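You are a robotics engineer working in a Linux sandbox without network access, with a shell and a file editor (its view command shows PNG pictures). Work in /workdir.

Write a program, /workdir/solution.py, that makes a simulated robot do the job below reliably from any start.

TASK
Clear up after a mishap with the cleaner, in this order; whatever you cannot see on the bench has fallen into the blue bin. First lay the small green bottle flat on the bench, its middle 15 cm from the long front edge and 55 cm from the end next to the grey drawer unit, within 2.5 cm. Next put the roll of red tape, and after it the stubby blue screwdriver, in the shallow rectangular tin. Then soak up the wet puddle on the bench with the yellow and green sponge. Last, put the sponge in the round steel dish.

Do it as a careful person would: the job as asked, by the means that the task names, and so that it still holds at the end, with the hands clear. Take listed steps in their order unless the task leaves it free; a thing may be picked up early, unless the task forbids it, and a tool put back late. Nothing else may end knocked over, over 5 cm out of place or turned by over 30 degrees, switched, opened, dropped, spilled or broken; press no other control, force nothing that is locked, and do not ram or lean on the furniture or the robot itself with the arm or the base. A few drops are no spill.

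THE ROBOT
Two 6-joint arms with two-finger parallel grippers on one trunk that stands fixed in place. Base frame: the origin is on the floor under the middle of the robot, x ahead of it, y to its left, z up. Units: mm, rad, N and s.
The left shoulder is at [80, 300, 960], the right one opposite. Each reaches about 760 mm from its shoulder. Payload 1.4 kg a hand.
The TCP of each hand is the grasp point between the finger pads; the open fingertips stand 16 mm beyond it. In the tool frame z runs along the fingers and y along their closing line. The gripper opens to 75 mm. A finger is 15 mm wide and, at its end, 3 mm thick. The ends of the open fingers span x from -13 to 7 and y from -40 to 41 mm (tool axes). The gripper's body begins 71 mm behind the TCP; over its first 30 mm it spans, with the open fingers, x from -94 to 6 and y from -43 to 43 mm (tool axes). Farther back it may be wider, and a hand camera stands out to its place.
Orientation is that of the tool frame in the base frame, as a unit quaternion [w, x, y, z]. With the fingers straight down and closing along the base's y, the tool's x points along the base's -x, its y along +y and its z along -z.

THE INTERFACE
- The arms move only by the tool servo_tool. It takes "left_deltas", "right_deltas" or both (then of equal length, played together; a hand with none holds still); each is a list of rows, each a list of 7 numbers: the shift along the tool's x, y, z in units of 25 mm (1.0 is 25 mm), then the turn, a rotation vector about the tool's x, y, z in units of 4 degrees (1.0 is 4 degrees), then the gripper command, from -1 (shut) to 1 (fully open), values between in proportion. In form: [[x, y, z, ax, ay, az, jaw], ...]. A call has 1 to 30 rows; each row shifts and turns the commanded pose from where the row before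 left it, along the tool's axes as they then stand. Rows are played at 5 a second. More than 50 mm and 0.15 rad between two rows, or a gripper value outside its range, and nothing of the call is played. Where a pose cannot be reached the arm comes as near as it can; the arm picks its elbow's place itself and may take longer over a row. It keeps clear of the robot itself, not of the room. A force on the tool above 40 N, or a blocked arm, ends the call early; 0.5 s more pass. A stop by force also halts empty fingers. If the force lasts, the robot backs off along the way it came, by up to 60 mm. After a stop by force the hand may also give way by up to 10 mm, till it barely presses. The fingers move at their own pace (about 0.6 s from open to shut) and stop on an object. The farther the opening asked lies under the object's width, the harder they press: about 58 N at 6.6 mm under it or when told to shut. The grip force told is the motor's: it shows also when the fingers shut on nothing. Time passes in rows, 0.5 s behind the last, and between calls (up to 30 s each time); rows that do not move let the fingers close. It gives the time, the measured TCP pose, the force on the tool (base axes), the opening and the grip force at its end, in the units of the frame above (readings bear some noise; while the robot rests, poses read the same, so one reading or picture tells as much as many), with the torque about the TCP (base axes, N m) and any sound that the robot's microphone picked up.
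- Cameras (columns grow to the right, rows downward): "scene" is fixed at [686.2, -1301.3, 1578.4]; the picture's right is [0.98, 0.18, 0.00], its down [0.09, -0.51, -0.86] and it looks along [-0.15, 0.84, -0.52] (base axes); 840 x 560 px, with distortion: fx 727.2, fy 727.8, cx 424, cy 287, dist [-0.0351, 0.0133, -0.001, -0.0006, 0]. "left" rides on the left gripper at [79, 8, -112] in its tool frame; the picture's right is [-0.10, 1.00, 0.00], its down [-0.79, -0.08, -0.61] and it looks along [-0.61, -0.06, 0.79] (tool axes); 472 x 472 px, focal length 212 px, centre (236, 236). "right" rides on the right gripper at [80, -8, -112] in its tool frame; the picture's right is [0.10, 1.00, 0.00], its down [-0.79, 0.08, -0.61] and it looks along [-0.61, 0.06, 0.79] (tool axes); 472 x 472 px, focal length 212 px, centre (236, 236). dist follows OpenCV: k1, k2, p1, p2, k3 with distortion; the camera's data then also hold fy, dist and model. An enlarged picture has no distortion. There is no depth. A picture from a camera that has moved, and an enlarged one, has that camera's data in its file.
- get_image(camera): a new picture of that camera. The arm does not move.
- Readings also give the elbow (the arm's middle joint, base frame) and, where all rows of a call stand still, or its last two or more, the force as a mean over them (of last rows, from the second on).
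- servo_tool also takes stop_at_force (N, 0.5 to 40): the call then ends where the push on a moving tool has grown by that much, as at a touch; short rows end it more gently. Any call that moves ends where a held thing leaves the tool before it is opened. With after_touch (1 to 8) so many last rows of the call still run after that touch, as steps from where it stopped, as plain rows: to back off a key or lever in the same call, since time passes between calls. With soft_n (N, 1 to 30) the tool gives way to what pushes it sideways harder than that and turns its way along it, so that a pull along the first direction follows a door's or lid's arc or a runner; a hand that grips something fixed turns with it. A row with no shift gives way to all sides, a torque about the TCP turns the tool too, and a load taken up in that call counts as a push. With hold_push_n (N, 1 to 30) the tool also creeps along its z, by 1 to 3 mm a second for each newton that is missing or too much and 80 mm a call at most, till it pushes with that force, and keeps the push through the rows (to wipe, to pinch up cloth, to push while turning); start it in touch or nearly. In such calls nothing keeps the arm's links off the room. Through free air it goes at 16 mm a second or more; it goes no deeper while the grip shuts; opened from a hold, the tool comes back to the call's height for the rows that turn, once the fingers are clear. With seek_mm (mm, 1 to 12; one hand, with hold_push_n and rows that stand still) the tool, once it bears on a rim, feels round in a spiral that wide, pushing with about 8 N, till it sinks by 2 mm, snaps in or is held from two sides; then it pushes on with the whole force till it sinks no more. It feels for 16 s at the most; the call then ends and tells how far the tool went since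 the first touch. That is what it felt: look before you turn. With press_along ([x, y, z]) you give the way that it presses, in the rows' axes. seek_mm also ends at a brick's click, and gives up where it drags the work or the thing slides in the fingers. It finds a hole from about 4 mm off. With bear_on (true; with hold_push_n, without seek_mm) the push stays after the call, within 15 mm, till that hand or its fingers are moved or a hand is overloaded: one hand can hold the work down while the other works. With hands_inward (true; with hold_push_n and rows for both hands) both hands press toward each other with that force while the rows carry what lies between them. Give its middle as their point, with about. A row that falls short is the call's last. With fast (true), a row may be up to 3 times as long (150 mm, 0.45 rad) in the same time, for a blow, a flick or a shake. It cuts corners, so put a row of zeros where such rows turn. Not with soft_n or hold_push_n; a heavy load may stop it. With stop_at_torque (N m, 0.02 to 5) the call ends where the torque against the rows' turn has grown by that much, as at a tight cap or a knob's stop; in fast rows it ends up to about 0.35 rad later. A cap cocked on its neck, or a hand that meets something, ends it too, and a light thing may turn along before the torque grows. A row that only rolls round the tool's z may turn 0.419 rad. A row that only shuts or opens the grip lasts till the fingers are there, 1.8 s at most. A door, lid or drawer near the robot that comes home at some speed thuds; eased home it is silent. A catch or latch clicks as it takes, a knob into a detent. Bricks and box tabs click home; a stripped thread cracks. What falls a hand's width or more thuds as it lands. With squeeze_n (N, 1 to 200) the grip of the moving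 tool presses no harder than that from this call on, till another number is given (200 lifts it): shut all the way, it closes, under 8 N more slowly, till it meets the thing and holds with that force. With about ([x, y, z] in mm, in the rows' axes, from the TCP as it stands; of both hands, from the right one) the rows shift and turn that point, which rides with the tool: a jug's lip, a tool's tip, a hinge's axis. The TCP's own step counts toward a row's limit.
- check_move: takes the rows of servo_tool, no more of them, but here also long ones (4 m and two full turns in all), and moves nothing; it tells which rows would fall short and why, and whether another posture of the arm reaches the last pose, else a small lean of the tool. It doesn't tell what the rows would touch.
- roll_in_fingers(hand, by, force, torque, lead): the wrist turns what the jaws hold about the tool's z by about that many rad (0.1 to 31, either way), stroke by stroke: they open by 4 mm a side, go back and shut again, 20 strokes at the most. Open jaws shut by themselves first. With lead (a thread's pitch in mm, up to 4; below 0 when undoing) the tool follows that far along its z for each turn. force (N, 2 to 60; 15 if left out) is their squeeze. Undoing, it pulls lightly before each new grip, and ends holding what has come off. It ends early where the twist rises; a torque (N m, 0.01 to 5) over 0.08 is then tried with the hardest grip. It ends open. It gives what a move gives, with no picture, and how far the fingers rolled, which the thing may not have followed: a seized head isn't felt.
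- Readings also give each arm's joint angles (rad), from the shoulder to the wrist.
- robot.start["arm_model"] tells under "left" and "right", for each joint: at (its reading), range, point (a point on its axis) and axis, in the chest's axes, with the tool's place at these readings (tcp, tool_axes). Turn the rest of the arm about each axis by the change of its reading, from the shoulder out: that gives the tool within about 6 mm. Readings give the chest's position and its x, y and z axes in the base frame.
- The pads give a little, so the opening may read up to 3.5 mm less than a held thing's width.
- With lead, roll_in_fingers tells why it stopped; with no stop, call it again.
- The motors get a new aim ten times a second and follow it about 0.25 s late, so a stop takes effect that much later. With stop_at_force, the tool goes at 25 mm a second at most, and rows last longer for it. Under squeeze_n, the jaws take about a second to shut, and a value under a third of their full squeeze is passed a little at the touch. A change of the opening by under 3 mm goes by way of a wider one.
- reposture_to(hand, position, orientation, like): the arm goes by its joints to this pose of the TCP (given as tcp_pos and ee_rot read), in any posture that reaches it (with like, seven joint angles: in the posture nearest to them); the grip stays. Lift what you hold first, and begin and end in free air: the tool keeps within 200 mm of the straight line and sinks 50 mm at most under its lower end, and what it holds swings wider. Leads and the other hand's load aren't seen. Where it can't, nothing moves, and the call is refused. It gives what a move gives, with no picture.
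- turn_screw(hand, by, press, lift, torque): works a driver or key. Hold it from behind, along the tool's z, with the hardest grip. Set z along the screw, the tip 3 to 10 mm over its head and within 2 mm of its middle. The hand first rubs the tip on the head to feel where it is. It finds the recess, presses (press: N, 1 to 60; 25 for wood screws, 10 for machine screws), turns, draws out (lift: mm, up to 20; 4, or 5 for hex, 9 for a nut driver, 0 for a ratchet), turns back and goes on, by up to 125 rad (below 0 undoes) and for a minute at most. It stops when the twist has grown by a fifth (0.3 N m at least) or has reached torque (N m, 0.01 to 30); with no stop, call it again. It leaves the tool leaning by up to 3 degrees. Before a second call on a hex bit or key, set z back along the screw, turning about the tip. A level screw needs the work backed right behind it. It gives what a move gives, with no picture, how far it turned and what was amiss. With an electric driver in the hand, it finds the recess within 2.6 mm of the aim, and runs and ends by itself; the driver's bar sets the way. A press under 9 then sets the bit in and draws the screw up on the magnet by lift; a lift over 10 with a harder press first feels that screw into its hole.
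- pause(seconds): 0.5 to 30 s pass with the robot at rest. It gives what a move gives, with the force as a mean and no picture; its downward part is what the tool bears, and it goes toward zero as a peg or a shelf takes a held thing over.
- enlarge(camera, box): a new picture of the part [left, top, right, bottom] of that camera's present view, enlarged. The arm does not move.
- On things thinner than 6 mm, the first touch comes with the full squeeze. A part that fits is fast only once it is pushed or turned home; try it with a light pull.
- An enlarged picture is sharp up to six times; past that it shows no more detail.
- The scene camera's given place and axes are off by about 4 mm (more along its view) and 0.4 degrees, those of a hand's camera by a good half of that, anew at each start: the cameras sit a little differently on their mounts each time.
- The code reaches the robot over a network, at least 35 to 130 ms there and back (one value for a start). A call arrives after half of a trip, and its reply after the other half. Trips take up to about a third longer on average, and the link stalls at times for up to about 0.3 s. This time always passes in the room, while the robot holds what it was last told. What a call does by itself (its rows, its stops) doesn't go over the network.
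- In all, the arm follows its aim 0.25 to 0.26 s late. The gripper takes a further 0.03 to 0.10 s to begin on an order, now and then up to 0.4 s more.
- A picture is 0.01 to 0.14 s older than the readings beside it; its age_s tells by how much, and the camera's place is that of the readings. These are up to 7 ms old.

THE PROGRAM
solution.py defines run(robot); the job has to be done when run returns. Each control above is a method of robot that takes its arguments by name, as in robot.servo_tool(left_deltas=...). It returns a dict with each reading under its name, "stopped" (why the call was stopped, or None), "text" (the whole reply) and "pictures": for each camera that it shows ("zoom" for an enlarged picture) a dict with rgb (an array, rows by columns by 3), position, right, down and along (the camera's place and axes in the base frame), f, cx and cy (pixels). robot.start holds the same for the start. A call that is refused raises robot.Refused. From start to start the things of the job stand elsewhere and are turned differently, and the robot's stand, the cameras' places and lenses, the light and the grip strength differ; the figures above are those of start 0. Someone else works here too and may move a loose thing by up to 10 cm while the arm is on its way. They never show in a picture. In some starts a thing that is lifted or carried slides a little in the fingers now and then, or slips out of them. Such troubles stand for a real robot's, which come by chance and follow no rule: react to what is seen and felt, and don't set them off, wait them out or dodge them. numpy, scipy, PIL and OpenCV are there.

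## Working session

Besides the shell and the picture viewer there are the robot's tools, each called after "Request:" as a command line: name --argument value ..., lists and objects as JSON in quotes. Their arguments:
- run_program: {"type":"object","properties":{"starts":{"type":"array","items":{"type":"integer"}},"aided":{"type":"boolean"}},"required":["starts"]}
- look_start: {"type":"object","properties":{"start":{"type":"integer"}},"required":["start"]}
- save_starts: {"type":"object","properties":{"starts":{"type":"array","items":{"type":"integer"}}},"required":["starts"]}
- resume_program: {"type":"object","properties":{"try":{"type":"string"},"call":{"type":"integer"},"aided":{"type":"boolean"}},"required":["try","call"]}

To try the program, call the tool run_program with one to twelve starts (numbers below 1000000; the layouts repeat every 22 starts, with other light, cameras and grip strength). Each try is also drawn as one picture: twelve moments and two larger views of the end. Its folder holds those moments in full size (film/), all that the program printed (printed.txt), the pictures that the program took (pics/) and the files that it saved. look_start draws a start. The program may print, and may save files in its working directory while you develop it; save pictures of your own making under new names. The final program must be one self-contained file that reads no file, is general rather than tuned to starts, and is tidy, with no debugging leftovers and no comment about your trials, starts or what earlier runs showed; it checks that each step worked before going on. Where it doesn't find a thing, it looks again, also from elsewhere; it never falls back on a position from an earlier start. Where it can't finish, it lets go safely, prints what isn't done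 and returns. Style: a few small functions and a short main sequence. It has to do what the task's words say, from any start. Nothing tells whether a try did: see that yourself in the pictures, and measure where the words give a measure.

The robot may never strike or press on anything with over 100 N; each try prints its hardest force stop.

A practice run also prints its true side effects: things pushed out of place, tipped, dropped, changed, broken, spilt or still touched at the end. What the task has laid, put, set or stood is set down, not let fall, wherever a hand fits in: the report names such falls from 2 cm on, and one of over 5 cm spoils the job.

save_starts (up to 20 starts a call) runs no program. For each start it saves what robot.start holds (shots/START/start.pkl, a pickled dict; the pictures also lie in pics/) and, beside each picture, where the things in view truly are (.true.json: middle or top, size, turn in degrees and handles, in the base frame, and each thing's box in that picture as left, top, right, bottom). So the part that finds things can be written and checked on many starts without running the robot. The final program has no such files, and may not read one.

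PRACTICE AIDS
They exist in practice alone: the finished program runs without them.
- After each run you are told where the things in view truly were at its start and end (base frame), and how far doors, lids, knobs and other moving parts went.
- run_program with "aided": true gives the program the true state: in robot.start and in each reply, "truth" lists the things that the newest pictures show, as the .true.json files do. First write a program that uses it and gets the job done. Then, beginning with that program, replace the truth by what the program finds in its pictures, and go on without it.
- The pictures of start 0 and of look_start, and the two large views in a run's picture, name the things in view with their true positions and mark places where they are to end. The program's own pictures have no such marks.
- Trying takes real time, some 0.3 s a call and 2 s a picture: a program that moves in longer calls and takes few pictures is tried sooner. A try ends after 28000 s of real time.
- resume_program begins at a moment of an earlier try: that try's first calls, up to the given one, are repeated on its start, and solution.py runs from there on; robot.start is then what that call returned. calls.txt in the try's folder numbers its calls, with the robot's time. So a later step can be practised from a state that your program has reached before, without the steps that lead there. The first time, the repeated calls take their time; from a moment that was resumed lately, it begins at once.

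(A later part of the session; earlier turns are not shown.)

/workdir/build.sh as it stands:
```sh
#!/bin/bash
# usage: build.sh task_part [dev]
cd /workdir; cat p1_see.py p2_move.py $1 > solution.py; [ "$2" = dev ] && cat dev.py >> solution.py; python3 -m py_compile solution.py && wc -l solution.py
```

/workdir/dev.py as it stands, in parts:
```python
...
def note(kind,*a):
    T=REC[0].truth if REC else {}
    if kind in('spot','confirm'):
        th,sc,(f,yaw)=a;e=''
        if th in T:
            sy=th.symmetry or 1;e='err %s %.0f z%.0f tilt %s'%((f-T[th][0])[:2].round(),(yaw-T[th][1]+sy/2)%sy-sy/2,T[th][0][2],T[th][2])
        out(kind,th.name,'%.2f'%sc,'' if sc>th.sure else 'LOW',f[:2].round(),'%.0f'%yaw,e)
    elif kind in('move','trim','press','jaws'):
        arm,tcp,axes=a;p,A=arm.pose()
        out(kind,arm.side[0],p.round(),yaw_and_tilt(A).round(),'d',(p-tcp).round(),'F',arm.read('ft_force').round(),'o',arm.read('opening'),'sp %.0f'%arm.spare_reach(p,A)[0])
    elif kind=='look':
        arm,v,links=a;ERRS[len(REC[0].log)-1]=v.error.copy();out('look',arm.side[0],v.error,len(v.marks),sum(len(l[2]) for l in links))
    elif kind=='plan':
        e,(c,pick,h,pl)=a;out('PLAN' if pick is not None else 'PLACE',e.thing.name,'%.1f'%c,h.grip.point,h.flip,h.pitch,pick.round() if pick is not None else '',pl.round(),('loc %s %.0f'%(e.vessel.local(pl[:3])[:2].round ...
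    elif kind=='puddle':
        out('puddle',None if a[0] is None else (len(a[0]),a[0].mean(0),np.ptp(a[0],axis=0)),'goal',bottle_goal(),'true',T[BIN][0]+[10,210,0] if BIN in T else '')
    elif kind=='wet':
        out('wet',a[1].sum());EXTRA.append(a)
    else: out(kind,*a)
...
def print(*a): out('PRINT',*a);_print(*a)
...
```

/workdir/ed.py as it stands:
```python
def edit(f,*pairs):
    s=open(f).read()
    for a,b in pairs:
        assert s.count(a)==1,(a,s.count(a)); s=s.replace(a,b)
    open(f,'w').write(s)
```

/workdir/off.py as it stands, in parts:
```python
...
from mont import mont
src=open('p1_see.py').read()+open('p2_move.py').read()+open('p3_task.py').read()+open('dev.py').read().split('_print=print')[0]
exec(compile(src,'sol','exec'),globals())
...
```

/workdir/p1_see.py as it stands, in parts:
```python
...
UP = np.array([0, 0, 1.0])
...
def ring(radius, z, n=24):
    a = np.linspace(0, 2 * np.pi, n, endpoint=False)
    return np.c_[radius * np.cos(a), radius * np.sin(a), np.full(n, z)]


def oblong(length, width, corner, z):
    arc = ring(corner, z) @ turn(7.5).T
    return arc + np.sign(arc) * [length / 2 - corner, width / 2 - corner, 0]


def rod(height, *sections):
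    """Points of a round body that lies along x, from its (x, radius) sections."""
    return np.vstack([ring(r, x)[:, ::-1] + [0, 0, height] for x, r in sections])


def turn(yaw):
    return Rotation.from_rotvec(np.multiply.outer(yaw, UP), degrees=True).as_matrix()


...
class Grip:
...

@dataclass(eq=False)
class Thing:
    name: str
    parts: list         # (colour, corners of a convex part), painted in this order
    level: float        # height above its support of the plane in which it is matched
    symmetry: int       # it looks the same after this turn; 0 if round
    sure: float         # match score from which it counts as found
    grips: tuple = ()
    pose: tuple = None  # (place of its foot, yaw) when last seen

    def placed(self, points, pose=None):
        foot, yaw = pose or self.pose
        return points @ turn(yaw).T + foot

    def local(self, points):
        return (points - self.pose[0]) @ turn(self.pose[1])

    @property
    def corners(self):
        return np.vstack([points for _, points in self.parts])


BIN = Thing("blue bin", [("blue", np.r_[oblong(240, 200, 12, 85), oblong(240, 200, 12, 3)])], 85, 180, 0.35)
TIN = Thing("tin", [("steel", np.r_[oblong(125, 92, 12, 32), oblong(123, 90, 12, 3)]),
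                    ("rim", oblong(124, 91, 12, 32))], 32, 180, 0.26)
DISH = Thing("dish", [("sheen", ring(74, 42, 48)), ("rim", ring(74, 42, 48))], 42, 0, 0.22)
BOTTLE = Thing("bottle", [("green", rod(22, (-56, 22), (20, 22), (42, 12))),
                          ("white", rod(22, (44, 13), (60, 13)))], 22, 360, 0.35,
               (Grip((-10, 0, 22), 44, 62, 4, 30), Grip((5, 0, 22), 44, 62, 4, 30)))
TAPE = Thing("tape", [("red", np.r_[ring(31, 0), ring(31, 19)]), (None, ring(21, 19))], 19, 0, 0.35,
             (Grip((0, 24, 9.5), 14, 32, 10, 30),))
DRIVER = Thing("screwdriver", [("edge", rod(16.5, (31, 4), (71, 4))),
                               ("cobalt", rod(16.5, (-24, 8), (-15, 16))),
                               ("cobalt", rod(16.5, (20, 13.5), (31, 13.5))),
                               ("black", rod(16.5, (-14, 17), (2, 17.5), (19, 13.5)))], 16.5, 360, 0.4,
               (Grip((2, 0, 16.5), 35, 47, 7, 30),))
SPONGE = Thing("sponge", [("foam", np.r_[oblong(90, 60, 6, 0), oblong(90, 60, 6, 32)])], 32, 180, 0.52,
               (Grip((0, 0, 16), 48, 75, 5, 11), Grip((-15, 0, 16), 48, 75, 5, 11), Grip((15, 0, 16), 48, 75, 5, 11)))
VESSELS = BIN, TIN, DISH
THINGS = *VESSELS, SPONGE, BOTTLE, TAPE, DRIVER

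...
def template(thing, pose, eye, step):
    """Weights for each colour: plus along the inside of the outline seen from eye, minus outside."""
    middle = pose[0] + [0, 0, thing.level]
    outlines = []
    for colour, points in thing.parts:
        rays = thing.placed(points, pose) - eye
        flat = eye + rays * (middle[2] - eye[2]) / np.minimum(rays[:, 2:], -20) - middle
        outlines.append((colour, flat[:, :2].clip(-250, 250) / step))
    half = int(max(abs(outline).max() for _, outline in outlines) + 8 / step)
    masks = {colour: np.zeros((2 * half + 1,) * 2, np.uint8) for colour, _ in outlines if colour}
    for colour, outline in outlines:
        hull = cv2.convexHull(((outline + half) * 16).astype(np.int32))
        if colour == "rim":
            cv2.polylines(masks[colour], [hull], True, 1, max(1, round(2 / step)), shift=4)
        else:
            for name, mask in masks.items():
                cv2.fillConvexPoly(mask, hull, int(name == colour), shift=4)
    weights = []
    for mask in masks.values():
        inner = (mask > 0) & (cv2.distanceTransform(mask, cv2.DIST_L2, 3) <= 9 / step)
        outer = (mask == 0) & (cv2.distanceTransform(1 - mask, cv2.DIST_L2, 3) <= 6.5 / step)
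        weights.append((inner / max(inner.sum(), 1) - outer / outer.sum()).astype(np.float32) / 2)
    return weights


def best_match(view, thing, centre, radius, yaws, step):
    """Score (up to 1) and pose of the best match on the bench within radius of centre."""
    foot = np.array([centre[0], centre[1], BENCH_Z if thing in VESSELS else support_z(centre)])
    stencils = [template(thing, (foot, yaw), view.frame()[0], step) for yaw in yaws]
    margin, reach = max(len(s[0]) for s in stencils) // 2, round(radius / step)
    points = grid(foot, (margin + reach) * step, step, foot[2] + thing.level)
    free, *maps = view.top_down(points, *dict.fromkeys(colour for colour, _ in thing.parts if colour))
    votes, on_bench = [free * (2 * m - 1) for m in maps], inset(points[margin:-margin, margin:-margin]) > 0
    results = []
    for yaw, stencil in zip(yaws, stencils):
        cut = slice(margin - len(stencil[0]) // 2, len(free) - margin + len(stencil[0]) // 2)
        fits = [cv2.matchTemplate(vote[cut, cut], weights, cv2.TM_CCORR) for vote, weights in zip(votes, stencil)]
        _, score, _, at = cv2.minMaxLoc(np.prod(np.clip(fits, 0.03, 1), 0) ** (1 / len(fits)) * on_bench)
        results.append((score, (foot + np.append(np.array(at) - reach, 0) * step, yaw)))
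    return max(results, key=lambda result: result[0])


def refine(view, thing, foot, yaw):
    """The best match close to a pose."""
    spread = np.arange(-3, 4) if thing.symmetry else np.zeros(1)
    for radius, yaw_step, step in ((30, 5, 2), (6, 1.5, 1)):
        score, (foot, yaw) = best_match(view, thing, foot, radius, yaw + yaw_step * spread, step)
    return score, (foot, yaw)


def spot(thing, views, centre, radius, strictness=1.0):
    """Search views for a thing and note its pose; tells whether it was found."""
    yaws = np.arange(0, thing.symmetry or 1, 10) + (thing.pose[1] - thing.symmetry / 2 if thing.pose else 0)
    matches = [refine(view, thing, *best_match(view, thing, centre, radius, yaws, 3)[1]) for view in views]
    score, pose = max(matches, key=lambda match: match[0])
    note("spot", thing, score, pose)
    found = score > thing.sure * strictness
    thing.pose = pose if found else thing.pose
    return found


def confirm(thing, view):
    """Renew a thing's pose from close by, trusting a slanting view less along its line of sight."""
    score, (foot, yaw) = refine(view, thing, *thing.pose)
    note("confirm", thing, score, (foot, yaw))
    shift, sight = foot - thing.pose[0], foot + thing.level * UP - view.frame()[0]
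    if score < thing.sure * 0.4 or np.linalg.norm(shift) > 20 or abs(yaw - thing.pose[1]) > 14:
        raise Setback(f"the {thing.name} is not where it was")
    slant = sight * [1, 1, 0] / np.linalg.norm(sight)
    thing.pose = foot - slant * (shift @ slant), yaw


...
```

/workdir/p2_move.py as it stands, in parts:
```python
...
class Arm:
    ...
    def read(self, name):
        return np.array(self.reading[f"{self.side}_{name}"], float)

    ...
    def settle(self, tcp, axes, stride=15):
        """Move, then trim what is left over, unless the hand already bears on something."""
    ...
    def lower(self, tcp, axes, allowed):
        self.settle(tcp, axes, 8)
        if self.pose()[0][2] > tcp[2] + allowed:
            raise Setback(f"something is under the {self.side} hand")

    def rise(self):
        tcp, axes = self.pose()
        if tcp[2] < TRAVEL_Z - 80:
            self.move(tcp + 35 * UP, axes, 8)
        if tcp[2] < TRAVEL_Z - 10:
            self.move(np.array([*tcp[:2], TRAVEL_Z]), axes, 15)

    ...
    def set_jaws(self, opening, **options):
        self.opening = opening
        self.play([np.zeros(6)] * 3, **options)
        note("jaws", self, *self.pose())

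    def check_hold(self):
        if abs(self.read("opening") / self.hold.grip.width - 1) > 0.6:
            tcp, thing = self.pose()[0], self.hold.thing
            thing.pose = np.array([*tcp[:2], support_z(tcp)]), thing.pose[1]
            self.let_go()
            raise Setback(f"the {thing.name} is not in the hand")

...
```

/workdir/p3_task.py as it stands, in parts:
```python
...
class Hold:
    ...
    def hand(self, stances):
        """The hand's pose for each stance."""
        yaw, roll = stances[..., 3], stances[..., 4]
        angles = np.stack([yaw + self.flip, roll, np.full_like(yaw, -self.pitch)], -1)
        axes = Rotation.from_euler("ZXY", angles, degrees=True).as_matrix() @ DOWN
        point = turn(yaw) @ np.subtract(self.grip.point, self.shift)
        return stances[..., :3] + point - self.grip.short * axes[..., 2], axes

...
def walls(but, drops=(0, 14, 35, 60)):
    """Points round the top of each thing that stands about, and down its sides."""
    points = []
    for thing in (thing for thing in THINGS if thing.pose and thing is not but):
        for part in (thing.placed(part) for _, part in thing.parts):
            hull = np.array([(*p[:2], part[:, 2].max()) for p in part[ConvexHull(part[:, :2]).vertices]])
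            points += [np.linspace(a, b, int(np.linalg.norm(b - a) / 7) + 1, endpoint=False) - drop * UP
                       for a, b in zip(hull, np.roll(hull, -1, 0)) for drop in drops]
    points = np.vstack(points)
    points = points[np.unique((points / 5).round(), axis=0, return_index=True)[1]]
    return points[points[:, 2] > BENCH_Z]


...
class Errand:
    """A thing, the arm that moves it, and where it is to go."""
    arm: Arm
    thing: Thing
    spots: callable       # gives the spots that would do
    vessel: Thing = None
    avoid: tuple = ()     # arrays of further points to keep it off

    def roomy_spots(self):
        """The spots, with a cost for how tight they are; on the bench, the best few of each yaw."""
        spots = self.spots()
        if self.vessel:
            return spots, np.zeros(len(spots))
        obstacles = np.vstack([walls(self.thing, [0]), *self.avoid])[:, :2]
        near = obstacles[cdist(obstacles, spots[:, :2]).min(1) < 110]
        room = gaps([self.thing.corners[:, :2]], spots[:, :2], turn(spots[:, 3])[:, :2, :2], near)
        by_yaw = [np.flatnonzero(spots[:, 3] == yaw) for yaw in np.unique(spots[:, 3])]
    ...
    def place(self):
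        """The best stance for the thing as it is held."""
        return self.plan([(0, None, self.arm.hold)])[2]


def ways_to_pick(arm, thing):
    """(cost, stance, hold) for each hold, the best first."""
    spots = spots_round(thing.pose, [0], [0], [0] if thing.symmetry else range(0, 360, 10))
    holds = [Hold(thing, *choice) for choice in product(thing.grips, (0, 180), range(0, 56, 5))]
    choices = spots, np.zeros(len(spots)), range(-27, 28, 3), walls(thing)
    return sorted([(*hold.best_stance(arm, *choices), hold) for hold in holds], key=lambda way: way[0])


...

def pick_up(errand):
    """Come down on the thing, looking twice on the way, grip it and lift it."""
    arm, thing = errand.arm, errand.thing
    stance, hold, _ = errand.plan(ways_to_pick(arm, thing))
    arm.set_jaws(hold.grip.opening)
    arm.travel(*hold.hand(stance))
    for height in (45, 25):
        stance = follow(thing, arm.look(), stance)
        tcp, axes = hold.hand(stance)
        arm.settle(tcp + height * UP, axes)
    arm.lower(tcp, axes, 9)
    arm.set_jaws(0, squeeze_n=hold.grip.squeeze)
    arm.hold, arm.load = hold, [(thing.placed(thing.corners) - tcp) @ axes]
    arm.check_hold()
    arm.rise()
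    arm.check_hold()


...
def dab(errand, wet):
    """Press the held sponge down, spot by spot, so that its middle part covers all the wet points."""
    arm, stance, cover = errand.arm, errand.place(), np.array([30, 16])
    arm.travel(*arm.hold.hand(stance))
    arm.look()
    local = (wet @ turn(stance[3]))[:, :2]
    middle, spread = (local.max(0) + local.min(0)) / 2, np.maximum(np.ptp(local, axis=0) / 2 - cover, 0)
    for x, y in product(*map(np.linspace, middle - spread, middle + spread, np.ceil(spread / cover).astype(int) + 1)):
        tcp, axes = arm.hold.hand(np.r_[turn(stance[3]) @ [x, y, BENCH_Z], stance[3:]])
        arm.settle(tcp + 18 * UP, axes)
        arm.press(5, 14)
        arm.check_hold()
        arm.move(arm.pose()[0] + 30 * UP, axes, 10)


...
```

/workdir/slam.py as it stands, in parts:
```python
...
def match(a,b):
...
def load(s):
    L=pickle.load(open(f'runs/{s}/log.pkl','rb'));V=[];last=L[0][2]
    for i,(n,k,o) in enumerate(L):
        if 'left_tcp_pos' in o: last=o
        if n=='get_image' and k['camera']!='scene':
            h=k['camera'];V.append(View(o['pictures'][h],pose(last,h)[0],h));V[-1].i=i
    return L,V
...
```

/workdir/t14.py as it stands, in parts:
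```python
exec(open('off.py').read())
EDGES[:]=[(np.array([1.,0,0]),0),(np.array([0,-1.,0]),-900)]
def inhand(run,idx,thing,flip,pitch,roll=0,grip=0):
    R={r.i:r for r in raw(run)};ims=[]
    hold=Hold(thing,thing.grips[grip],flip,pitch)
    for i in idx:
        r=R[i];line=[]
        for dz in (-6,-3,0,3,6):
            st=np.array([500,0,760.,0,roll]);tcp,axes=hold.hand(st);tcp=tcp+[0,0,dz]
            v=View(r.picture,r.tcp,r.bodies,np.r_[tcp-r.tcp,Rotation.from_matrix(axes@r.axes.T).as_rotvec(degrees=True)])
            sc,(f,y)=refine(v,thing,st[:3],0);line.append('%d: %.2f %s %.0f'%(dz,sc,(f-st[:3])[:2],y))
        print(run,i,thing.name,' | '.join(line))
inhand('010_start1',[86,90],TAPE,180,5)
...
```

View /workdir/v/show.png

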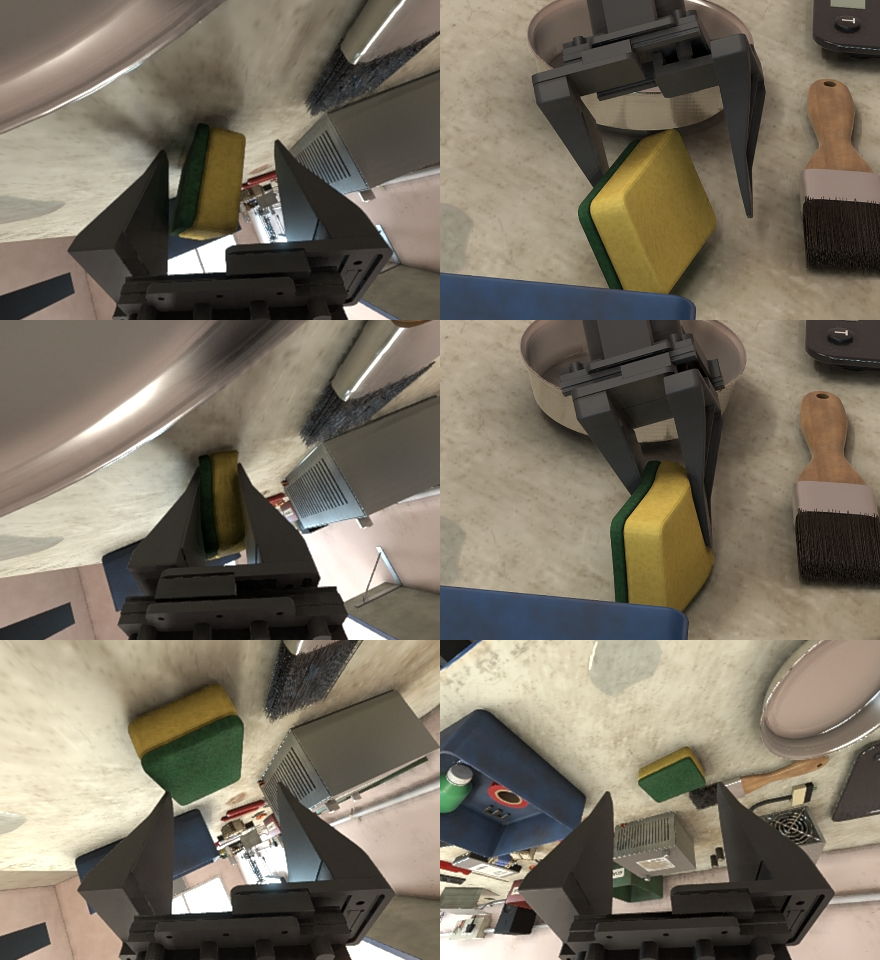

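```bash
cd /workdir && python3 - <<'E'
import json,glob
for f in glob.glob('shots/0/pics/*left.true.json'):
    t=json.load(open(f));t=t if isinstance(t,list) else t['things']
    print([{k:v for k,v in x.items() if k!='box'} for x in t if x['name']=='sponge'])
from ed import edit
s=open('p1_see.py').read()
a=s.index('@dataclass(eq=False)\nclass Thing');b=s.index('VESSELS = ')
s=s[:a]+'''@dataclass(eq=False)
class Form:
    """One way that a thing can lie."""
    parts: list   # (colour, corners of a convex part), painted in this order
    level: float  # height above its support of the plane in which it is matched
    grips: tuple = ()


class Thing:
    def __init__(self, name, symmetry, sure, *forms):
        self.name, self.forms, self.form = name, forms, forms[0]
        self.symmetry = symmetry  # it looks the same after this turn; 0 if round
        self.sure = sure          # match score from which it counts as found
        self.pose = None          # (place of its foot, yaw) when last seen

    def placed(self, points, pose=None):
        foot, yaw = pose or self.pose
        return points @ turn(yaw).T + foot

    def local(self, points):
        return (points - self.pose[0]) @ turn(self.pose[1])

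    @property
    def corners(self):
        return np.vstack([points for _, points in self.form.parts])


def slab(length, width, corner, height):
    return np.r_[oblong(length, width, corner, 0), oblong(length, width, corner, height)]


def screwdriver(rise):
    """The screwdriver with its shaft propped up by this angle."""
    tilt, heel = Rotation.from_euler("y", -rise, degrees=True), np.array([-10, 0, 0])
    parts = [("edge", (31, 4), (71, 4)), ("cobalt", (-24, 8), (-15, 16)), ("cobalt", (20, 13.5), (31, 13.5)),
             ("black", (-14, 17), (2, 17.5), (19, 13.5))]
    return Form([(colour, tilt.apply(rod(16.5, *sections) - heel) + heel) for colour, *sections in parts],
                16.5, (Grip((2, 0, 16.5), 35, 47, 7, 30),))


BIN = Thing("blue bin", 180, 0.35, Form([("blue", slab(240, 200, 12, 85))], 85))
TIN = Thing("tin", 180, 0.26, Form([("steel", np.r_[oblong(125, 92, 12, 32), oblong(123, 90, 12, 3)]),
                                    ("rim", oblong(124, 91, 12, 32))], 32))
DISH = Thing("dish", 0, 0.22, Form([("sheen", ring(74, 42, 48)), ("rim", ring(74, 42, 48))], 42))
BOTTLE = Thing("bottle", 360, 0.35, Form([("green", rod(22, (-56, 22), (20, 22), (42, 12))),
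                                          ("white", rod(22, (44, 13), (60, 13)))], 22,
                                         tuple(Grip((x, 0, 22), 44, 62, 4, 30) for x in (-10, 5))))
TAPE = Thing("tape", 0, 0.35, Form([("red", np.r_[ring(31, 0), ring(31, 19)]), (None, ring(21, 19))], 19,
                                   (Grip((0, 24, 9.5), 14, 32, 10, 30),)))
DRIVER = Thing("screwdriver", 360, 0.4, screwdriver(0), screwdriver(14))
SPONGE = Thing("sponge", 180, 0.52,
               Form([("foam", slab(90, 60, 6, 32))], 32, tuple(Grip((x, 0, 16), 48, 75, 5, 11) for x in (-15, 0, 15))),
               Form([("foam", slab(90, 32, 6, 62))], 40, (Grip((0, 0, 36), 26, 60, 5, 11),)))
'''+s[b:]
open('p1_see.py','w').write(s)
edit('p1_see.py',
("pose[0] + [0, 0, thing.level]","pose[0] + thing.form.level * UP"),
("    for colour, points in thing.parts:","    for colour, points in thing.form.parts:"),
("foot[2] + thing.level)","foot[2] + thing.form.level)"),
("for colour, _ in thing.parts if colour","for colour, _ in thing.form.parts if colour"),
("foot + thing.level * UP","foot + thing.form.level * UP"),
('''    matches = [refine(view, thing, *best_match(view, thing, centre, radius, yaws, 3)[1]) for view in views]
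    score, pose = max(matches, key=lambda match: match[0])
    note("spot", thing, score, pose)
    found = score > thing.sure * strictness
    thing.pose = pose if found else thing.pose
    return found
''','''    bar = thing.sure * strictness
    matches = [(bar, thing.pose, thing.form)]
    for thing.form, view in product(thing.forms, views):
        score, pose = refine(view, thing, *best_match(view, thing, centre, radius, yaws, 3)[1])
        matches.append((score if thing.form is thing.forms[0] else 0.9 * score, pose, thing.form))
    score, thing.pose, thing.form = max(matches, key=lambda match: match[0])
    note("spots", thing, matches[1:])
    return score > bar
'''))
edit('p3_task.py',
("for _, part in thing.parts","for _, part in thing.form.parts"),
("product(thing.grips,","product(thing.form.grips,"),
('''def pick_up(errand):
    """Come down on the thing, looking twice on the way, grip it and lift it."""
''','''def pick_up(errand):
    """Come down on the thing, looking twice on the way, grip it and lift it. After a miss, aim a little aside."""
'''),
('''        tcp, axes = hold.hand(stance)
        arm.settle(tcp + height * UP, axes)
    arm.lower(tcp, axes, 9)
    arm.set_jaws(0, squeeze_n=hold.grip.squeeze)
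''','''        tcp, axes = hold.hand(stance)
        tcp += (0, 4, -4)[errand.misses % 3] * axes[:, 1]
        arm.settle(tcp + height * (UP - axes[2, 1] * axes[:, 1]), axes)
    errand.misses += 1
    arm.lower(tcp, axes, 9)
    arm.set_jaws(0, squeeze_n=hold.grip.squeeze)
'''),
('''    arm.check_hold()
    arm.rise()
''','''    arm.check_hold()
    errand.misses = 0
    arm.rise()
'''),
("    avoid: tuple = ()     # arrays of further points to keep it off\n","    avoid: tuple = ()     # arrays of further points to keep it off\n    misses: int = 0       # picks in a row that went wrong\n"),
("errand.place(), np.array([30, 16])","errand.place(), 0.6 * SPONGE.corners.max(0)[:2]"))
edit('dev.py',("    if kind in('spot','confirm'):\n","""    if kind=='spots':
        th,ms=a;m=max(ms,key=lambda m:m[0]);kind='spot';a=(th,m[0],m[1]);extra=' forms '+' '.join('%.2f'%x[0] for x in ms) if len(th.forms)>1 else ''
    else: extra=''
    if kind in('spot','confirm'):
"""),("'%.0f'%yaw,e)","'%.0f'%yaw,e,extra)"))
E
sed -i 's/View(r.picture,r.tcp,r.bodies,/View(r.picture,r.tcp,r.bodies,None,/' t14.py; ./build.sh p3_task.py dev
```

```text
[{'name': 'sponge', 'centre': [658.0, 113.0, 776.0], 'corners': [[691.0, 70.0, 763.0], [685.0, 160.0, 763.0], [625.0, 156.0, 763.0], [631.0, 66.0, 777.0]], 'top_z': 792.0}]
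1081 solution.py
```

Request:
run_program --starts '[0,22,16,7,9,20]' --aided true

```text
start 0: the program ran to its end; ended at 393 s after 241 calls; force stops 0; side effects: none; picture: runs/013_start0/film.png
truly, at the start (base frame, mm): cleaner bottle middle [534.0, -229.0, 786.0], turned -166.0 degrees; wide bench top top [650.0, -120.0, 760.0], turned -90.0 degrees; insulating tape middle [591.0, -168.0, 773.0], turned -90.0 degrees; cleaner tin middle [603.0, -484.0, 776.0], turned -100.0 degrees; stubby screwdriver middle [510.0, -140.0, 780.0], turned -90.0 degrees; sponge middle [658.0, 113.0, 776.0]; screw dish middle [616.0, 317.0, 781.0], turned -5.0 degrees; bottle cap middle [521.0, -179.0, 786.0], turned -166.0 degrees; steel bin middle [570.0, -180.0, 802.0], turned -90.0 degrees; core offcut middle [625.0, -261.0, 767.0], turned 8.0 degrees; core offcut middle [564.0, -90.0, 767.0], turned 109.0 degrees; core offcut middle [624.0, -96.0, 767.0], turned -71.0 degrees; choke core middle [756.0, -347.0, 778.0], turned -125.0 degrees; copper coil middle [752.0, -360.0, 778.0], turned -125.0 degrees; dust brush middle [750.0, 230.0, 768.0], turned -86.0 degrees; copper coil middle [766.0, -339.0, 778.0], turned -125.0 degrees
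truly, at the end (base frame, mm): cleaner bottle middle [575.0, 36.0, 782.0], turned 95.0 degrees; wide bench top top [650.0, -120.0, 760.0], turned -90.0 degrees; insulating tape middle [604.0, -458.0, 773.0], turned -136.0 degrees; cleaner tin middle [615.0, -485.0, 776.0], turned -93.0 degrees; stubby screwdriver middle [622.0, -497.0, 788.0], turned 108.0 degrees; sponge middle [620.0, 319.0, 790.0]; screw dish middle [616.0, 317.0, 781.0], turned -5.0 degrees; core offcut middle [625.0, -261.0, 767.0], turned 9.0 degrees; steel bin middle [570.0, -180.0, 802.0], turned -90.0 degrees; scrap scale tare button middle [754.0, 410.0, 779.0], slid to -0.0 (shut 0.0, open 2.0); copper coil middle [752.0, -360.0, 778.0], turned -125.0 degrees; choke core middle [765.0, -442.0, 778.0], turned -70.0 degrees; choke core middle [756.0, -347.0, 778.0], turned -125.0 degrees; copper coil middle [765.0, -429.0, 778.0], turned -70.0 degrees; copper coil middle [773.0, -452.0, 778.0], turned -70.0 degrees; copper coil middle [766.0, -339.0, 778.0], turned -125.0 degrees
truly, parts that move: scrap scale tare button slides from 0 (shut) to 2 (open) mm: -0 at the start, -0 to -0 on the way, -0 at the end; supply rocker switch turns from -11 (shut) to 11 (open) degrees: -11 at the start, -11 to -11 on the way, -11 at the end; supply fan wheel turns from 0 (shut) to 360 (open) degrees: 0 at the start, 0 to 0 on the way, 0 at the end
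Trying again, because something is under the right hand.

start 22: the program ran to its end; ended at 461 s after 266 calls; force stops 0; side effects: none; picture: runs/013_start22/film.png
truly, at the start (base frame, mm): cleaner bottle middle [534.0, -229.0, 786.0], turned -166.0 degrees; insulating tape middle [591.0, -168.0, 773.0], turned -90.0 degrees; cleaner tin middle [603.0, -484.0, 776.0], turned -100.0 degrees; stubby screwdriver middle [510.0, -140.0, 780.0], turned -90.0 degrees; sponge middle [658.0, 113.0, 776.0]; screw dish middle [616.0, 317.0, 781.0], turned -5.0 degrees; bottle cap middle [521.0, -179.0, 786.0], turned -166.0 degrees; steel bin middle [570.0, -180.0, 802.0], turned -90.0 degrees; core offcut middle [625.0, -261.0, 767.0], turned 8.0 degrees; core offcut middle [564.0, -90.0, 767.0], turned 109.0 degrees; copper coil middle [752.0, -360.0, 778.0], turned -125.0 degrees; dust brush middle [750.0, 230.0, 768.0], turned -86.0 degrees; copper coil middle [766.0, -339.0, 778.0], turned -125.0 degrees; scrap scale tare button middle [754.0, 410.0, 779.0], slid to -0.0 (shut 0.0, open 2.0); steel yoke middle [781.0, -365.0, 778.0], turned -125.0 degrees; copper coil middle [765.0, -429.0, 778.0], turned -70.0 degrees
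truly, at the end (base frame, mm): cleaner bottle middle [575.0, 32.0, 782.0], turned 105.0 degrees; wide bench top top [650.0, -120.0, 760.0], turned -90.0 degrees; insulating tape middle [603.0, -458.0, 773.0], turned -138.0 degrees; cleaner tin middle [612.0, -488.0, 776.0], turned -93.0 degrees; stubby screwdriver middle [631.0, -500.0, 780.0], turned 81.0 degrees; sponge middle [618.0, 320.0, 806.0]; screw dish middle [616.0, 317.0, 781.0], turned -5.0 degrees; core offcut middle [625.0, -262.0, 767.0], turned 9.0 degrees; steel bin middle [570.0, -180.0, 802.0], turned -90.0 degrees; scrap scale tare button middle [754.0, 410.0, 779.0], slid to -0.0 (shut 0.0, open 2.0); copper coil middle [752.0, -360.0, 778.0], turned -125.0 degrees; choke core middle [765.0, -442.0, 778.0], turned -70.0 degrees; choke core middle [756.0, -347.0, 778.0], turned -125.0 degrees; copper coil middle [765.0, -429.0, 778.0], turned -70.0 degrees; copper coil middle [773.0, -452.0, 778.0], turned -70.0 degrees; copper coil middle [766.0, -339.0, 778.0], turned -125.0 degrees
truly, parts that move: scrap scale tare button slides from 0 (shut) to 2 (open) mm: -0 at the start, -0 to -0 on the way, -0 at the end; supply rocker switch turns from -11 (shut) to 11 (open) degrees: -11 at the start, -11 to -11 on the way, -11 at the end; supply fan wheel turns from 0 (shut) to 360 (open) degrees: 0 at the start, 0 to 0 on the way, 0 at the end
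Trying again, because something is under the left hand.
Trying again, because the screwdriver is not where it was.
Trying again, because something is under the right hand.

start 16: the program ran to its end; ended at 356 s after 222 calls; force stops 0; side effects: none; picture: runs/013_start16/film.png
truly, at the start (base frame, mm): cleaner bottle middle [484.0, -279.0, 786.0], turned -166.0 degrees; insulating tape middle [541.0, -218.0, 773.0], turned -90.0 degrees; cleaner tin middle [566.0, -542.0, 776.0], turned 159.0 degrees; stubby screwdriver middle [460.0, -190.0, 780.0], turned -90.0 degrees; sponge middle [643.0, -9.0, 776.0]; screw dish middle [544.0, 269.0, 781.0], turned -73.0 degrees; bottle cap middle [471.0, -229.0, 786.0], turned -166.0 degrees; steel bin middle [520.0, -230.0, 802.0], turned -90.0 degrees; core offcut middle [575.0, -311.0, 767.0], turned 8.0 degrees; core offcut middle [514.0, -140.0, 767.0], turned 109.0 degrees; core offcut middle [574.0, -146.0, 767.0], turned -71.0 degrees; choke core middle [706.0, -397.0, 778.0], turned -125.0 degrees; copper coil middle [702.0, -410.0, 778.0], turned -125.0 degrees; dust brush middle [700.0, 180.0, 768.0], turned -86.0 degrees; copper coil middle [716.0, -389.0, 778.0], turned -125.0 degrees; pliers middle [754.0, -278.0, 768.0], turned -15.0 degrees
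truly, at the end (base frame, mm): cleaner bottle middle [527.0, -15.0, 782.0], turned 114.0 degrees; wide bench top top [600.0, -170.0, 760.0], turned -90.0 degrees; insulating tape middle [542.0, -516.0, 773.0], turned -170.0 degrees; cleaner tin middle [559.0, -526.0, 776.0], turned 151.0 degrees; stubby screwdriver middle [568.0, -539.0, 798.0], turned 137.0 degrees; sponge middle [545.0, 270.0, 790.0]; screw dish middle [544.0, 269.0, 781.0], turned -73.0 degrees; core offcut middle [575.0, -311.0, 767.0], turned 9.0 degrees; steel bin middle [520.0, -230.0, 802.0], turned -90.0 degrees; copper coil middle [702.0, -410.0, 778.0], turned -125.0 degrees; choke core middle [706.0, -397.0, 778.0], turned -125.0 degrees; copper coil middle [716.0, -389.0, 778.0], turned -125.0 degrees; copper coil middle [715.0, -479.0, 778.0], turned -70.0 degrees; choke core middle [715.0, -492.0, 778.0], turned -70.0 degrees; core offcut middle [514.0, -140.0, 767.0], turned 109.0 degrees; steel yoke middle [731.0, -415.0, 778.0], turned -125.0 degrees
truly, parts that move: scrap scale tare button slides from 0 (shut) to 2 (open) mm: -0 at the start, -0 to -0 on the way, -0 at the end; supply rocker switch turns from -11 (shut) to 11 (open) degrees: -11 at the start, -11 to -11 on the way, -11 at the end; supply fan wheel turns from 0 (shut) to 360 (open) degrees: 0 at the start, 0 to 0 on the way, 0 at the end

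start 7: the program ran to its end; ended at 409 s after 232 calls; force stops 0; side effects: none; picture: runs/013_start7/film.png
truly, at the start (base frame, mm): cleaner bottle middle [534.0, -229.0, 786.0], turned -166.0 degrees; insulating tape middle [591.0, -168.0, 773.0], turned -90.0 degrees; cleaner tin middle [499.0, -388.0, 776.0], turned 41.0 degrees; stubby screwdriver middle [510.0, -140.0, 780.0], turned -90.0 degrees; sponge middle [688.0, 18.0, 776.0]; screw dish middle [619.0, 375.0, 781.0], turned 97.0 degrees; bottle cap middle [521.0, -179.0, 786.0], turned -166.0 degrees; steel bin middle [570.0, -180.0, 802.0], turned -90.0 degrees; core offcut middle [625.0, -261.0, 767.0], turned 8.0 degrees; core offcut middle [564.0, -90.0, 767.0], turned 109.0 degrees; core offcut middle [624.0, -96.0, 767.0], turned -71.0 degrees; choke core middle [756.0, -347.0, 778.0], turned -125.0 degrees; copper coil middle [752.0, -360.0, 778.0], turned -125.0 degrees; dust brush middle [750.0, 230.0, 768.0], turned -86.0 degrees; copper coil middle [766.0, -339.0, 778.0], turned -125.0 degrees; steel yoke middle [781.0, -365.0, 778.0], turned -125.0 degrees
truly, at the end (base frame, mm): cleaner bottle middle [577.0, 30.0, 782.0], turned 105.0 degrees; wide bench top top [650.0, -120.0, 760.0], turned -90.0 degrees; insulating tape middle [469.0, -399.0, 773.0], turned 150.0 degrees; cleaner tin middle [498.0, -390.0, 776.0], turned 38.0 degrees; stubby screwdriver middle [514.0, -389.0, 787.0], turned -165.0 degrees; sponge middle [623.0, 370.0, 790.0]; screw dish middle [619.0, 375.0, 781.0], turned 97.0 degrees; core offcut middle [625.0, -261.0, 767.0], turned 8.0 degrees; steel bin middle [570.0, -180.0, 802.0], turned -90.0 degrees; scrap scale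 tare button middle [754.0, 410.0, 779.0], slid to -0.0 (shut 0.0, open 2.0); copper coil middle [752.0, -360.0, 778.0], turned -125.0 degrees; choke core middle [765.0, -442.0, 778.0], turned -70.0 degrees; choke core middle [756.0, -347.0, 778.0], turned -125.0 degrees; copper coil middle [765.0, -429.0, 778.0], turned -70.0 degrees; copper coil middle [773.0, -452.0, 778.0], turned -70.0 degrees; copper coil middle [766.0, -339.0, 778.0], turned -125.0 degrees
truly, parts that move: scrap scale tare button slides from 0 (shut) to 2 (open) mm: -0 at the start, -0 to -0 on the way, -0 at the end; supply rocker switch turns from -11 (shut) to 11 (open) degrees: -11 at the start, -11 to -11 on the way, -11 at the end; dead supply fan wheel turns from 0 (shut) to 360 (open) degrees: 0 at the start, 0 to 0 on the way, 0 at the end; supply fan wheel turns from 0 (shut) to 360 (open) degrees: 0 at the start, 0 to 0 on the way, 0 at the end
Trying again, because the bottle is not where it was.
Trying again, because the screwdriver is not where it was.

start 9: the program ran to its end; ended at 364 s after 197 calls; force stops 0; side effects: none; picture: runs/013_start9/film.png
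truly, at the start (base frame, mm): cleaner bottle middle [434.0, -229.0, 786.0], turned -166.0 degrees; insulating tape middle [491.0, -168.0, 773.0], turned -90.0 degrees; cleaner tin middle [480.0, -546.0, 776.0], turned -68.0 degrees; stubby screwdriver middle [410.0, -140.0, 780.0], turned -90.0 degrees; sponge middle [596.0, 52.0, 776.0]; screw dish middle [496.0, 314.0, 781.0], turned -58.0 degrees; bottle cap middle [421.0, -179.0, 786.0], turned -166.0 degrees; steel bin middle [470.0, -180.0, 802.0], turned -90.0 degrees; core offcut middle [525.0, -261.0, 767.0], turned 8.0 degrees; core offcut middle [464.0, -90.0, 767.0], turned 109.0 degrees; core offcut middle [524.0, -96.0, 767.0], turned -71.0 degrees; choke core middle [656.0, -347.0, 778.0], turned -125.0 degrees; copper coil middle [652.0, -360.0, 778.0], turned -125.0 degrees; dust brush middle [650.0, 230.0, 768.0], turned -86.0 degrees; copper coil middle [666.0, -339.0, 778.0], turned -125.0 degrees; steel yoke middle [681.0, -365.0, 778.0], turned -125.0 degrees
truly, at the end (base frame, mm): cleaner bottle middle [479.0, 32.0, 781.0], turned 105.0 degrees; wide bench top top [550.0, -120.0, 760.0], turned -90.0 degrees; insulating tape middle [498.0, -570.0, 773.0], turned -99.0 degrees; cleaner tin middle [476.0, -548.0, 776.0], turned -67.0 degrees; stubby screwdriver middle [468.0, -534.0, 787.0], turned -27.0 degrees; sponge middle [500.0, 318.0, 790.0]; screw dish middle [496.0, 314.0, 781.0], turned -58.0 degrees; core offcut middle [525.0, -261.0, 767.0], turned 9.0 degrees; copper coil middle [652.0, -360.0, 778.0], turned -125.0 degrees; steel bin middle [470.0, -180.0, 802.0], turned -90.0 degrees; choke core middle [665.0, -442.0, 778.0], turned -70.0 degrees; copper coil middle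 [665.0, -429.0, 778.0], turned -70.0 degrees; choke core middle [656.0, -347.0, 778.0], turned -125.0 degrees; copper coil middle [673.0, -452.0, 778.0], turned -70.0 degrees; copper coil middle [666.0, -339.0, 778.0], turned -125.0 degrees; steel yoke middle [681.0, -365.0, 778.0], turned -125.0 degrees
truly, parts that move: supply rocker switch turns from -11 (shut) to 11 (open) degrees: -11 at the start, -11 to -11 on the way, -11 at the end; scrap scale tare button slides from 0 (shut) to 2 (open) mm: -0 at the start, -0 to -0 on the way, -0 at the end; supply fan wheel turns from 0 (shut) to 360 (open) degrees: 0 at the start, 0 to 0 on the way, 0 at the end

start 20: the program did not end by itself; ended at 331 s after 196 calls; force stops 0; side effects: none; picture: runs/013_start20/film.png
truly, at the start (base frame, mm): cleaner bottle middle [434.0, -179.0, 786.0], turned -166.0 degrees; wide bench top top [550.0, -70.0, 760.0], turned -90.0 degrees; insulating tape middle [491.0, -118.0, 773.0], turned -90.0 degrees; cleaner tin middle [408.0, -447.0, 776.0], turned -29.0 degrees; stubby screwdriver middle [410.0, -90.0, 780.0], turned -90.0 degrees; sponge middle [588.0, 97.0, 776.0]; screw dish middle [517.0, 444.0, 781.0], turned -7.0 degrees; core offcut middle [525.0, -211.0, 767.0], turned 8.0 degrees; bottle cap middle [421.0, -129.0, 786.0], turned -166.0 degrees; steel bin middle [470.0, -130.0, 802.0], turned -90.0 degrees; copper coil middle [652.0, -310.0, 778.0], turned -125.0 degrees; choke core middle [656.0, -297.0, 778.0], turned -125.0 degrees; dust brush middle [650.0, 280.0, 768.0], turned -86.0 degrees; copper coil middle [666.0, -289.0, 778.0], turned -125.0 degrees; core offcut middle [464.0, -40.0, 767.0], turned 109.0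 degrees; copper coil middle [665.0, -379.0, 778.0], turned -70.0 degrees
truly, at the end (base frame, mm): cleaner bottle middle [482.0, 86.0, 781.0], turned 111.0 degrees; insulating tape middle [390.0, -425.0, 773.0], turned 75.0 degrees; cleaner tin middle [407.0, -445.0, 776.0], turned -31.0 degrees; stubby screwdriver middle [412.0, -463.0, 788.0], turned 136.0 degrees; sponge middle [521.0, 445.0, 790.0]; screw dish middle [517.0, 444.0, 781.0], turned -7.0 degrees; scrap scale tare button middle [654.0, 460.0, 779.0], slid to -0.0 (shut 0.0, open 2.0); dust brush middle [650.0, 280.0, 768.0], turned -86.0 degrees; start bridge middle [725.0, 380.0, 765.0], turned 0.0 degrees; mended supply connector middle [725.0, 360.0, 765.0], turned 0.0 degrees; scrap scale middle [740.0, 515.0, 769.0], turned -90.0 degrees; sleeved loom middle [739.0, 296.0, 768.0]; supply fan wheel middle [793.0, 339.0, 803.0], turned to 0.0 degrees (shut 0.0, open 360.0); choke core middle [665.0, -392.0, 778.0], turned -70.0 degrees; copper coil middle [665.0, -379.0, 778.0], turned -70.0 degrees; copper coil middle [673.0, -402.0, 778.0], turned -70.0 degrees
truly, parts that move: scrap scale tare button slides from 0 (shut) to 2 (open) mm: -0 at the start, -0 to -0 on the way, -0 at the end; supply rocker switch turns from -11 (shut) to 11 (open) degrees: -11 at the start, -11 to -11 on the way, -11 at the end; supply fan wheel turns from 0 (shut) to 360 (open) degrees: 0 at the start, 0 to 0 on the way, 0 at the end
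```

```bash
cd /workdir && ls && wc -l p1_see.py p2_move.py p3_task.py dev.py && cat build.sh && cat dev.py && ls runs | tail -12
```

```text
__pycache__
build.sh
cache.py
crop.py
dev.py
dev_sponge.py
ed.py
explib.py
jl.py
mont.py
off.py
old
p1_see.py
p2_move.py
p3_task.py
pics
runs
shots
show.py
slam.py
solution.py
start0
t1.py
t10.py
t11.py
t12.py
t13.py
t14.py
t15.py
t16.py
t2.py
t3.py
t4.py
t5.py
t6.py
t7.py
t8.py
t9.py
tinlog.py
tools.py
truepose.py
v
wetshow.py
x1.py
x2.py
x3.py
x4.py
  382 p1_see.py
  251 p2_move.py
  387 p3_task.py
   61 dev.py
 1081 total
#!/bin/bash
# usage: build.sh task_part [dev]
cd /workdir; cat p1_see.py p2_move.py $1 > solution.py; [ "$2" = dev ] && cat dev.py >> solution.py; python3 -m py_compile solution.py && wc -l solution.py


# ======== development wrapper (not part of the final program)
import pickle, traceback, time
np.set_printoptions(precision=1, suppress=True, linewidth=200)
NAMES={'steel bin':BIN,'cleaner tin':TIN,'screw dish':DISH,'cleaner bottle':BOTTLE,'insulating tape':TAPE,'stubby screwdriver':DRIVER,'sponge':SPONGE}
def truth(T):
    out={}
    for t in T:
        th=NAMES.get(t['name'])
        if not th: continue
        c=np.array(t['centre'],float);yaw=t.get('yaw',0)
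        if th is SPONGE:
            k=np.array(t['corners'])[:,:2];e=max([k[1]-k[0],k[2]-k[1]],key=np.linalg.norm);yaw=np.degrees(np.arctan2(e[1],e[0]))
        if th is BOTTLE: yaw-=90
        if th is DRIVER: c=c-turn(yaw)[:,0]*24
        out[th]=(c,yaw,t.get('tilt'))
    return out
class Rec:
    def __init__(s,robot):
        s.r=robot; s.log=[('start',{},robot.start)]; s.start=robot.start; s.Refused=robot.Refused; s.truth=truth(robot.start.get('truth',[]))
    def __getattr__(s,n):
        def f(**k):
            o=getattr(s.r,n)(**k); s.log.append((n,k,o))
            s.truth.update(truth(o.get('truth') or []))
            return o
        return f
REC=[];OUT=[];ERRS={};EXTRA=[]
def out(*a): OUT.append('%3d '%(len(REC[0].log)-1 if REC else 0)+' '.join(map(str,a)))
def note(kind,*a):
    T=REC[0].truth if REC else {}
    if kind=='spots':
        th,ms=a;m=max(ms,key=lambda m:m[0]);kind='spot';a=(th,m[0],m[1]);extra=' forms '+' '.join('%.2f'%x[0] for x in ms) if len(th.forms)>1 else ''
    else: extra=''
    if kind in('spot','confirm'):
        th,sc,(f,yaw)=a;e=''
        if th in T:
            sy=th.symmetry or 1;e='err %s %.0f z%.0f tilt %s'%((f-T[th][0])[:2].round(),(yaw-T[th][1]+sy/2)%sy-sy/2,T[th][0][2],T[th][2])
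        out(kind,th.name,'%.2f'%sc,'' if sc>th.sure else 'LOW',f[:2].round(),'%.0f'%yaw,e,extra)
    elif kind in('move','trim','press','jaws'):
        arm,tcp,axes=a;p,A=arm.pose()
        out(kind,arm.side[0],p.round(),yaw_and_tilt(A).round(),'d',(p-tcp).round(),'F',arm.read('ft_force').round(),'o',arm.read('opening'),'sp %.0f'%arm.spare_reach(p,A)[0])
    elif kind=='look':
        arm,v,links=a;ERRS[len(REC[0].log)-1]=v.error.copy();out('look',arm.side[0],v.error,len(v.marks),sum(len(l[2]) for l in links))
    elif kind=='plan':
        e,(c,pick,h,pl)=a;out('PLAN' if pick is not None else 'PLACE',e.thing.name,'%.1f'%c,h.grip.point,h.flip,h.pitch,pick.round() if pick is not None else '',pl.round(),('loc %s %.0f'%(e.vessel.local(pl[:3])[:2].round(),(pl[3]-e.vessel.pose[1])%360)) if e.vessel else '')
    elif kind=='puddle':
        out('puddle',None if a[0] is None else (len(a[0]),a[0].mean(0),np.ptp(a[0],axis=0)),'goal',bottle_goal(),'true',T[BIN][0]+[10,210,0] if BIN in T else '')
    elif kind=='wet':
        out('wet',a[1].sum());EXTRA.append(a)
    else: out(kind,*a)
_print=print
def print(*a): out('PRINT',*a);_print(*a)
_run=run
def run(robot):
    r=Rec(robot);REC.append(r);t=time.process_time()
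    try: _run(r)
    except Exception: print(traceback.format_exc()[-600:])
    finally:
        out('cpu %.0f'%(time.process_time()-t))
        pickle.dump(r.log,open('log.pkl','wb'));pickle.dump((ERRS,EXTRA,[v.error for v in VIEWS[:6]]),open('errs.pkl','wb'));open('dev.txt','w').write('\n'.join(OUT)+'\n')
011_start0
011_start1
011_start16
011_start4
012_start0
012_start22
013_start0
013_start16
013_start20
013_start22
013_start7
013_start9
```

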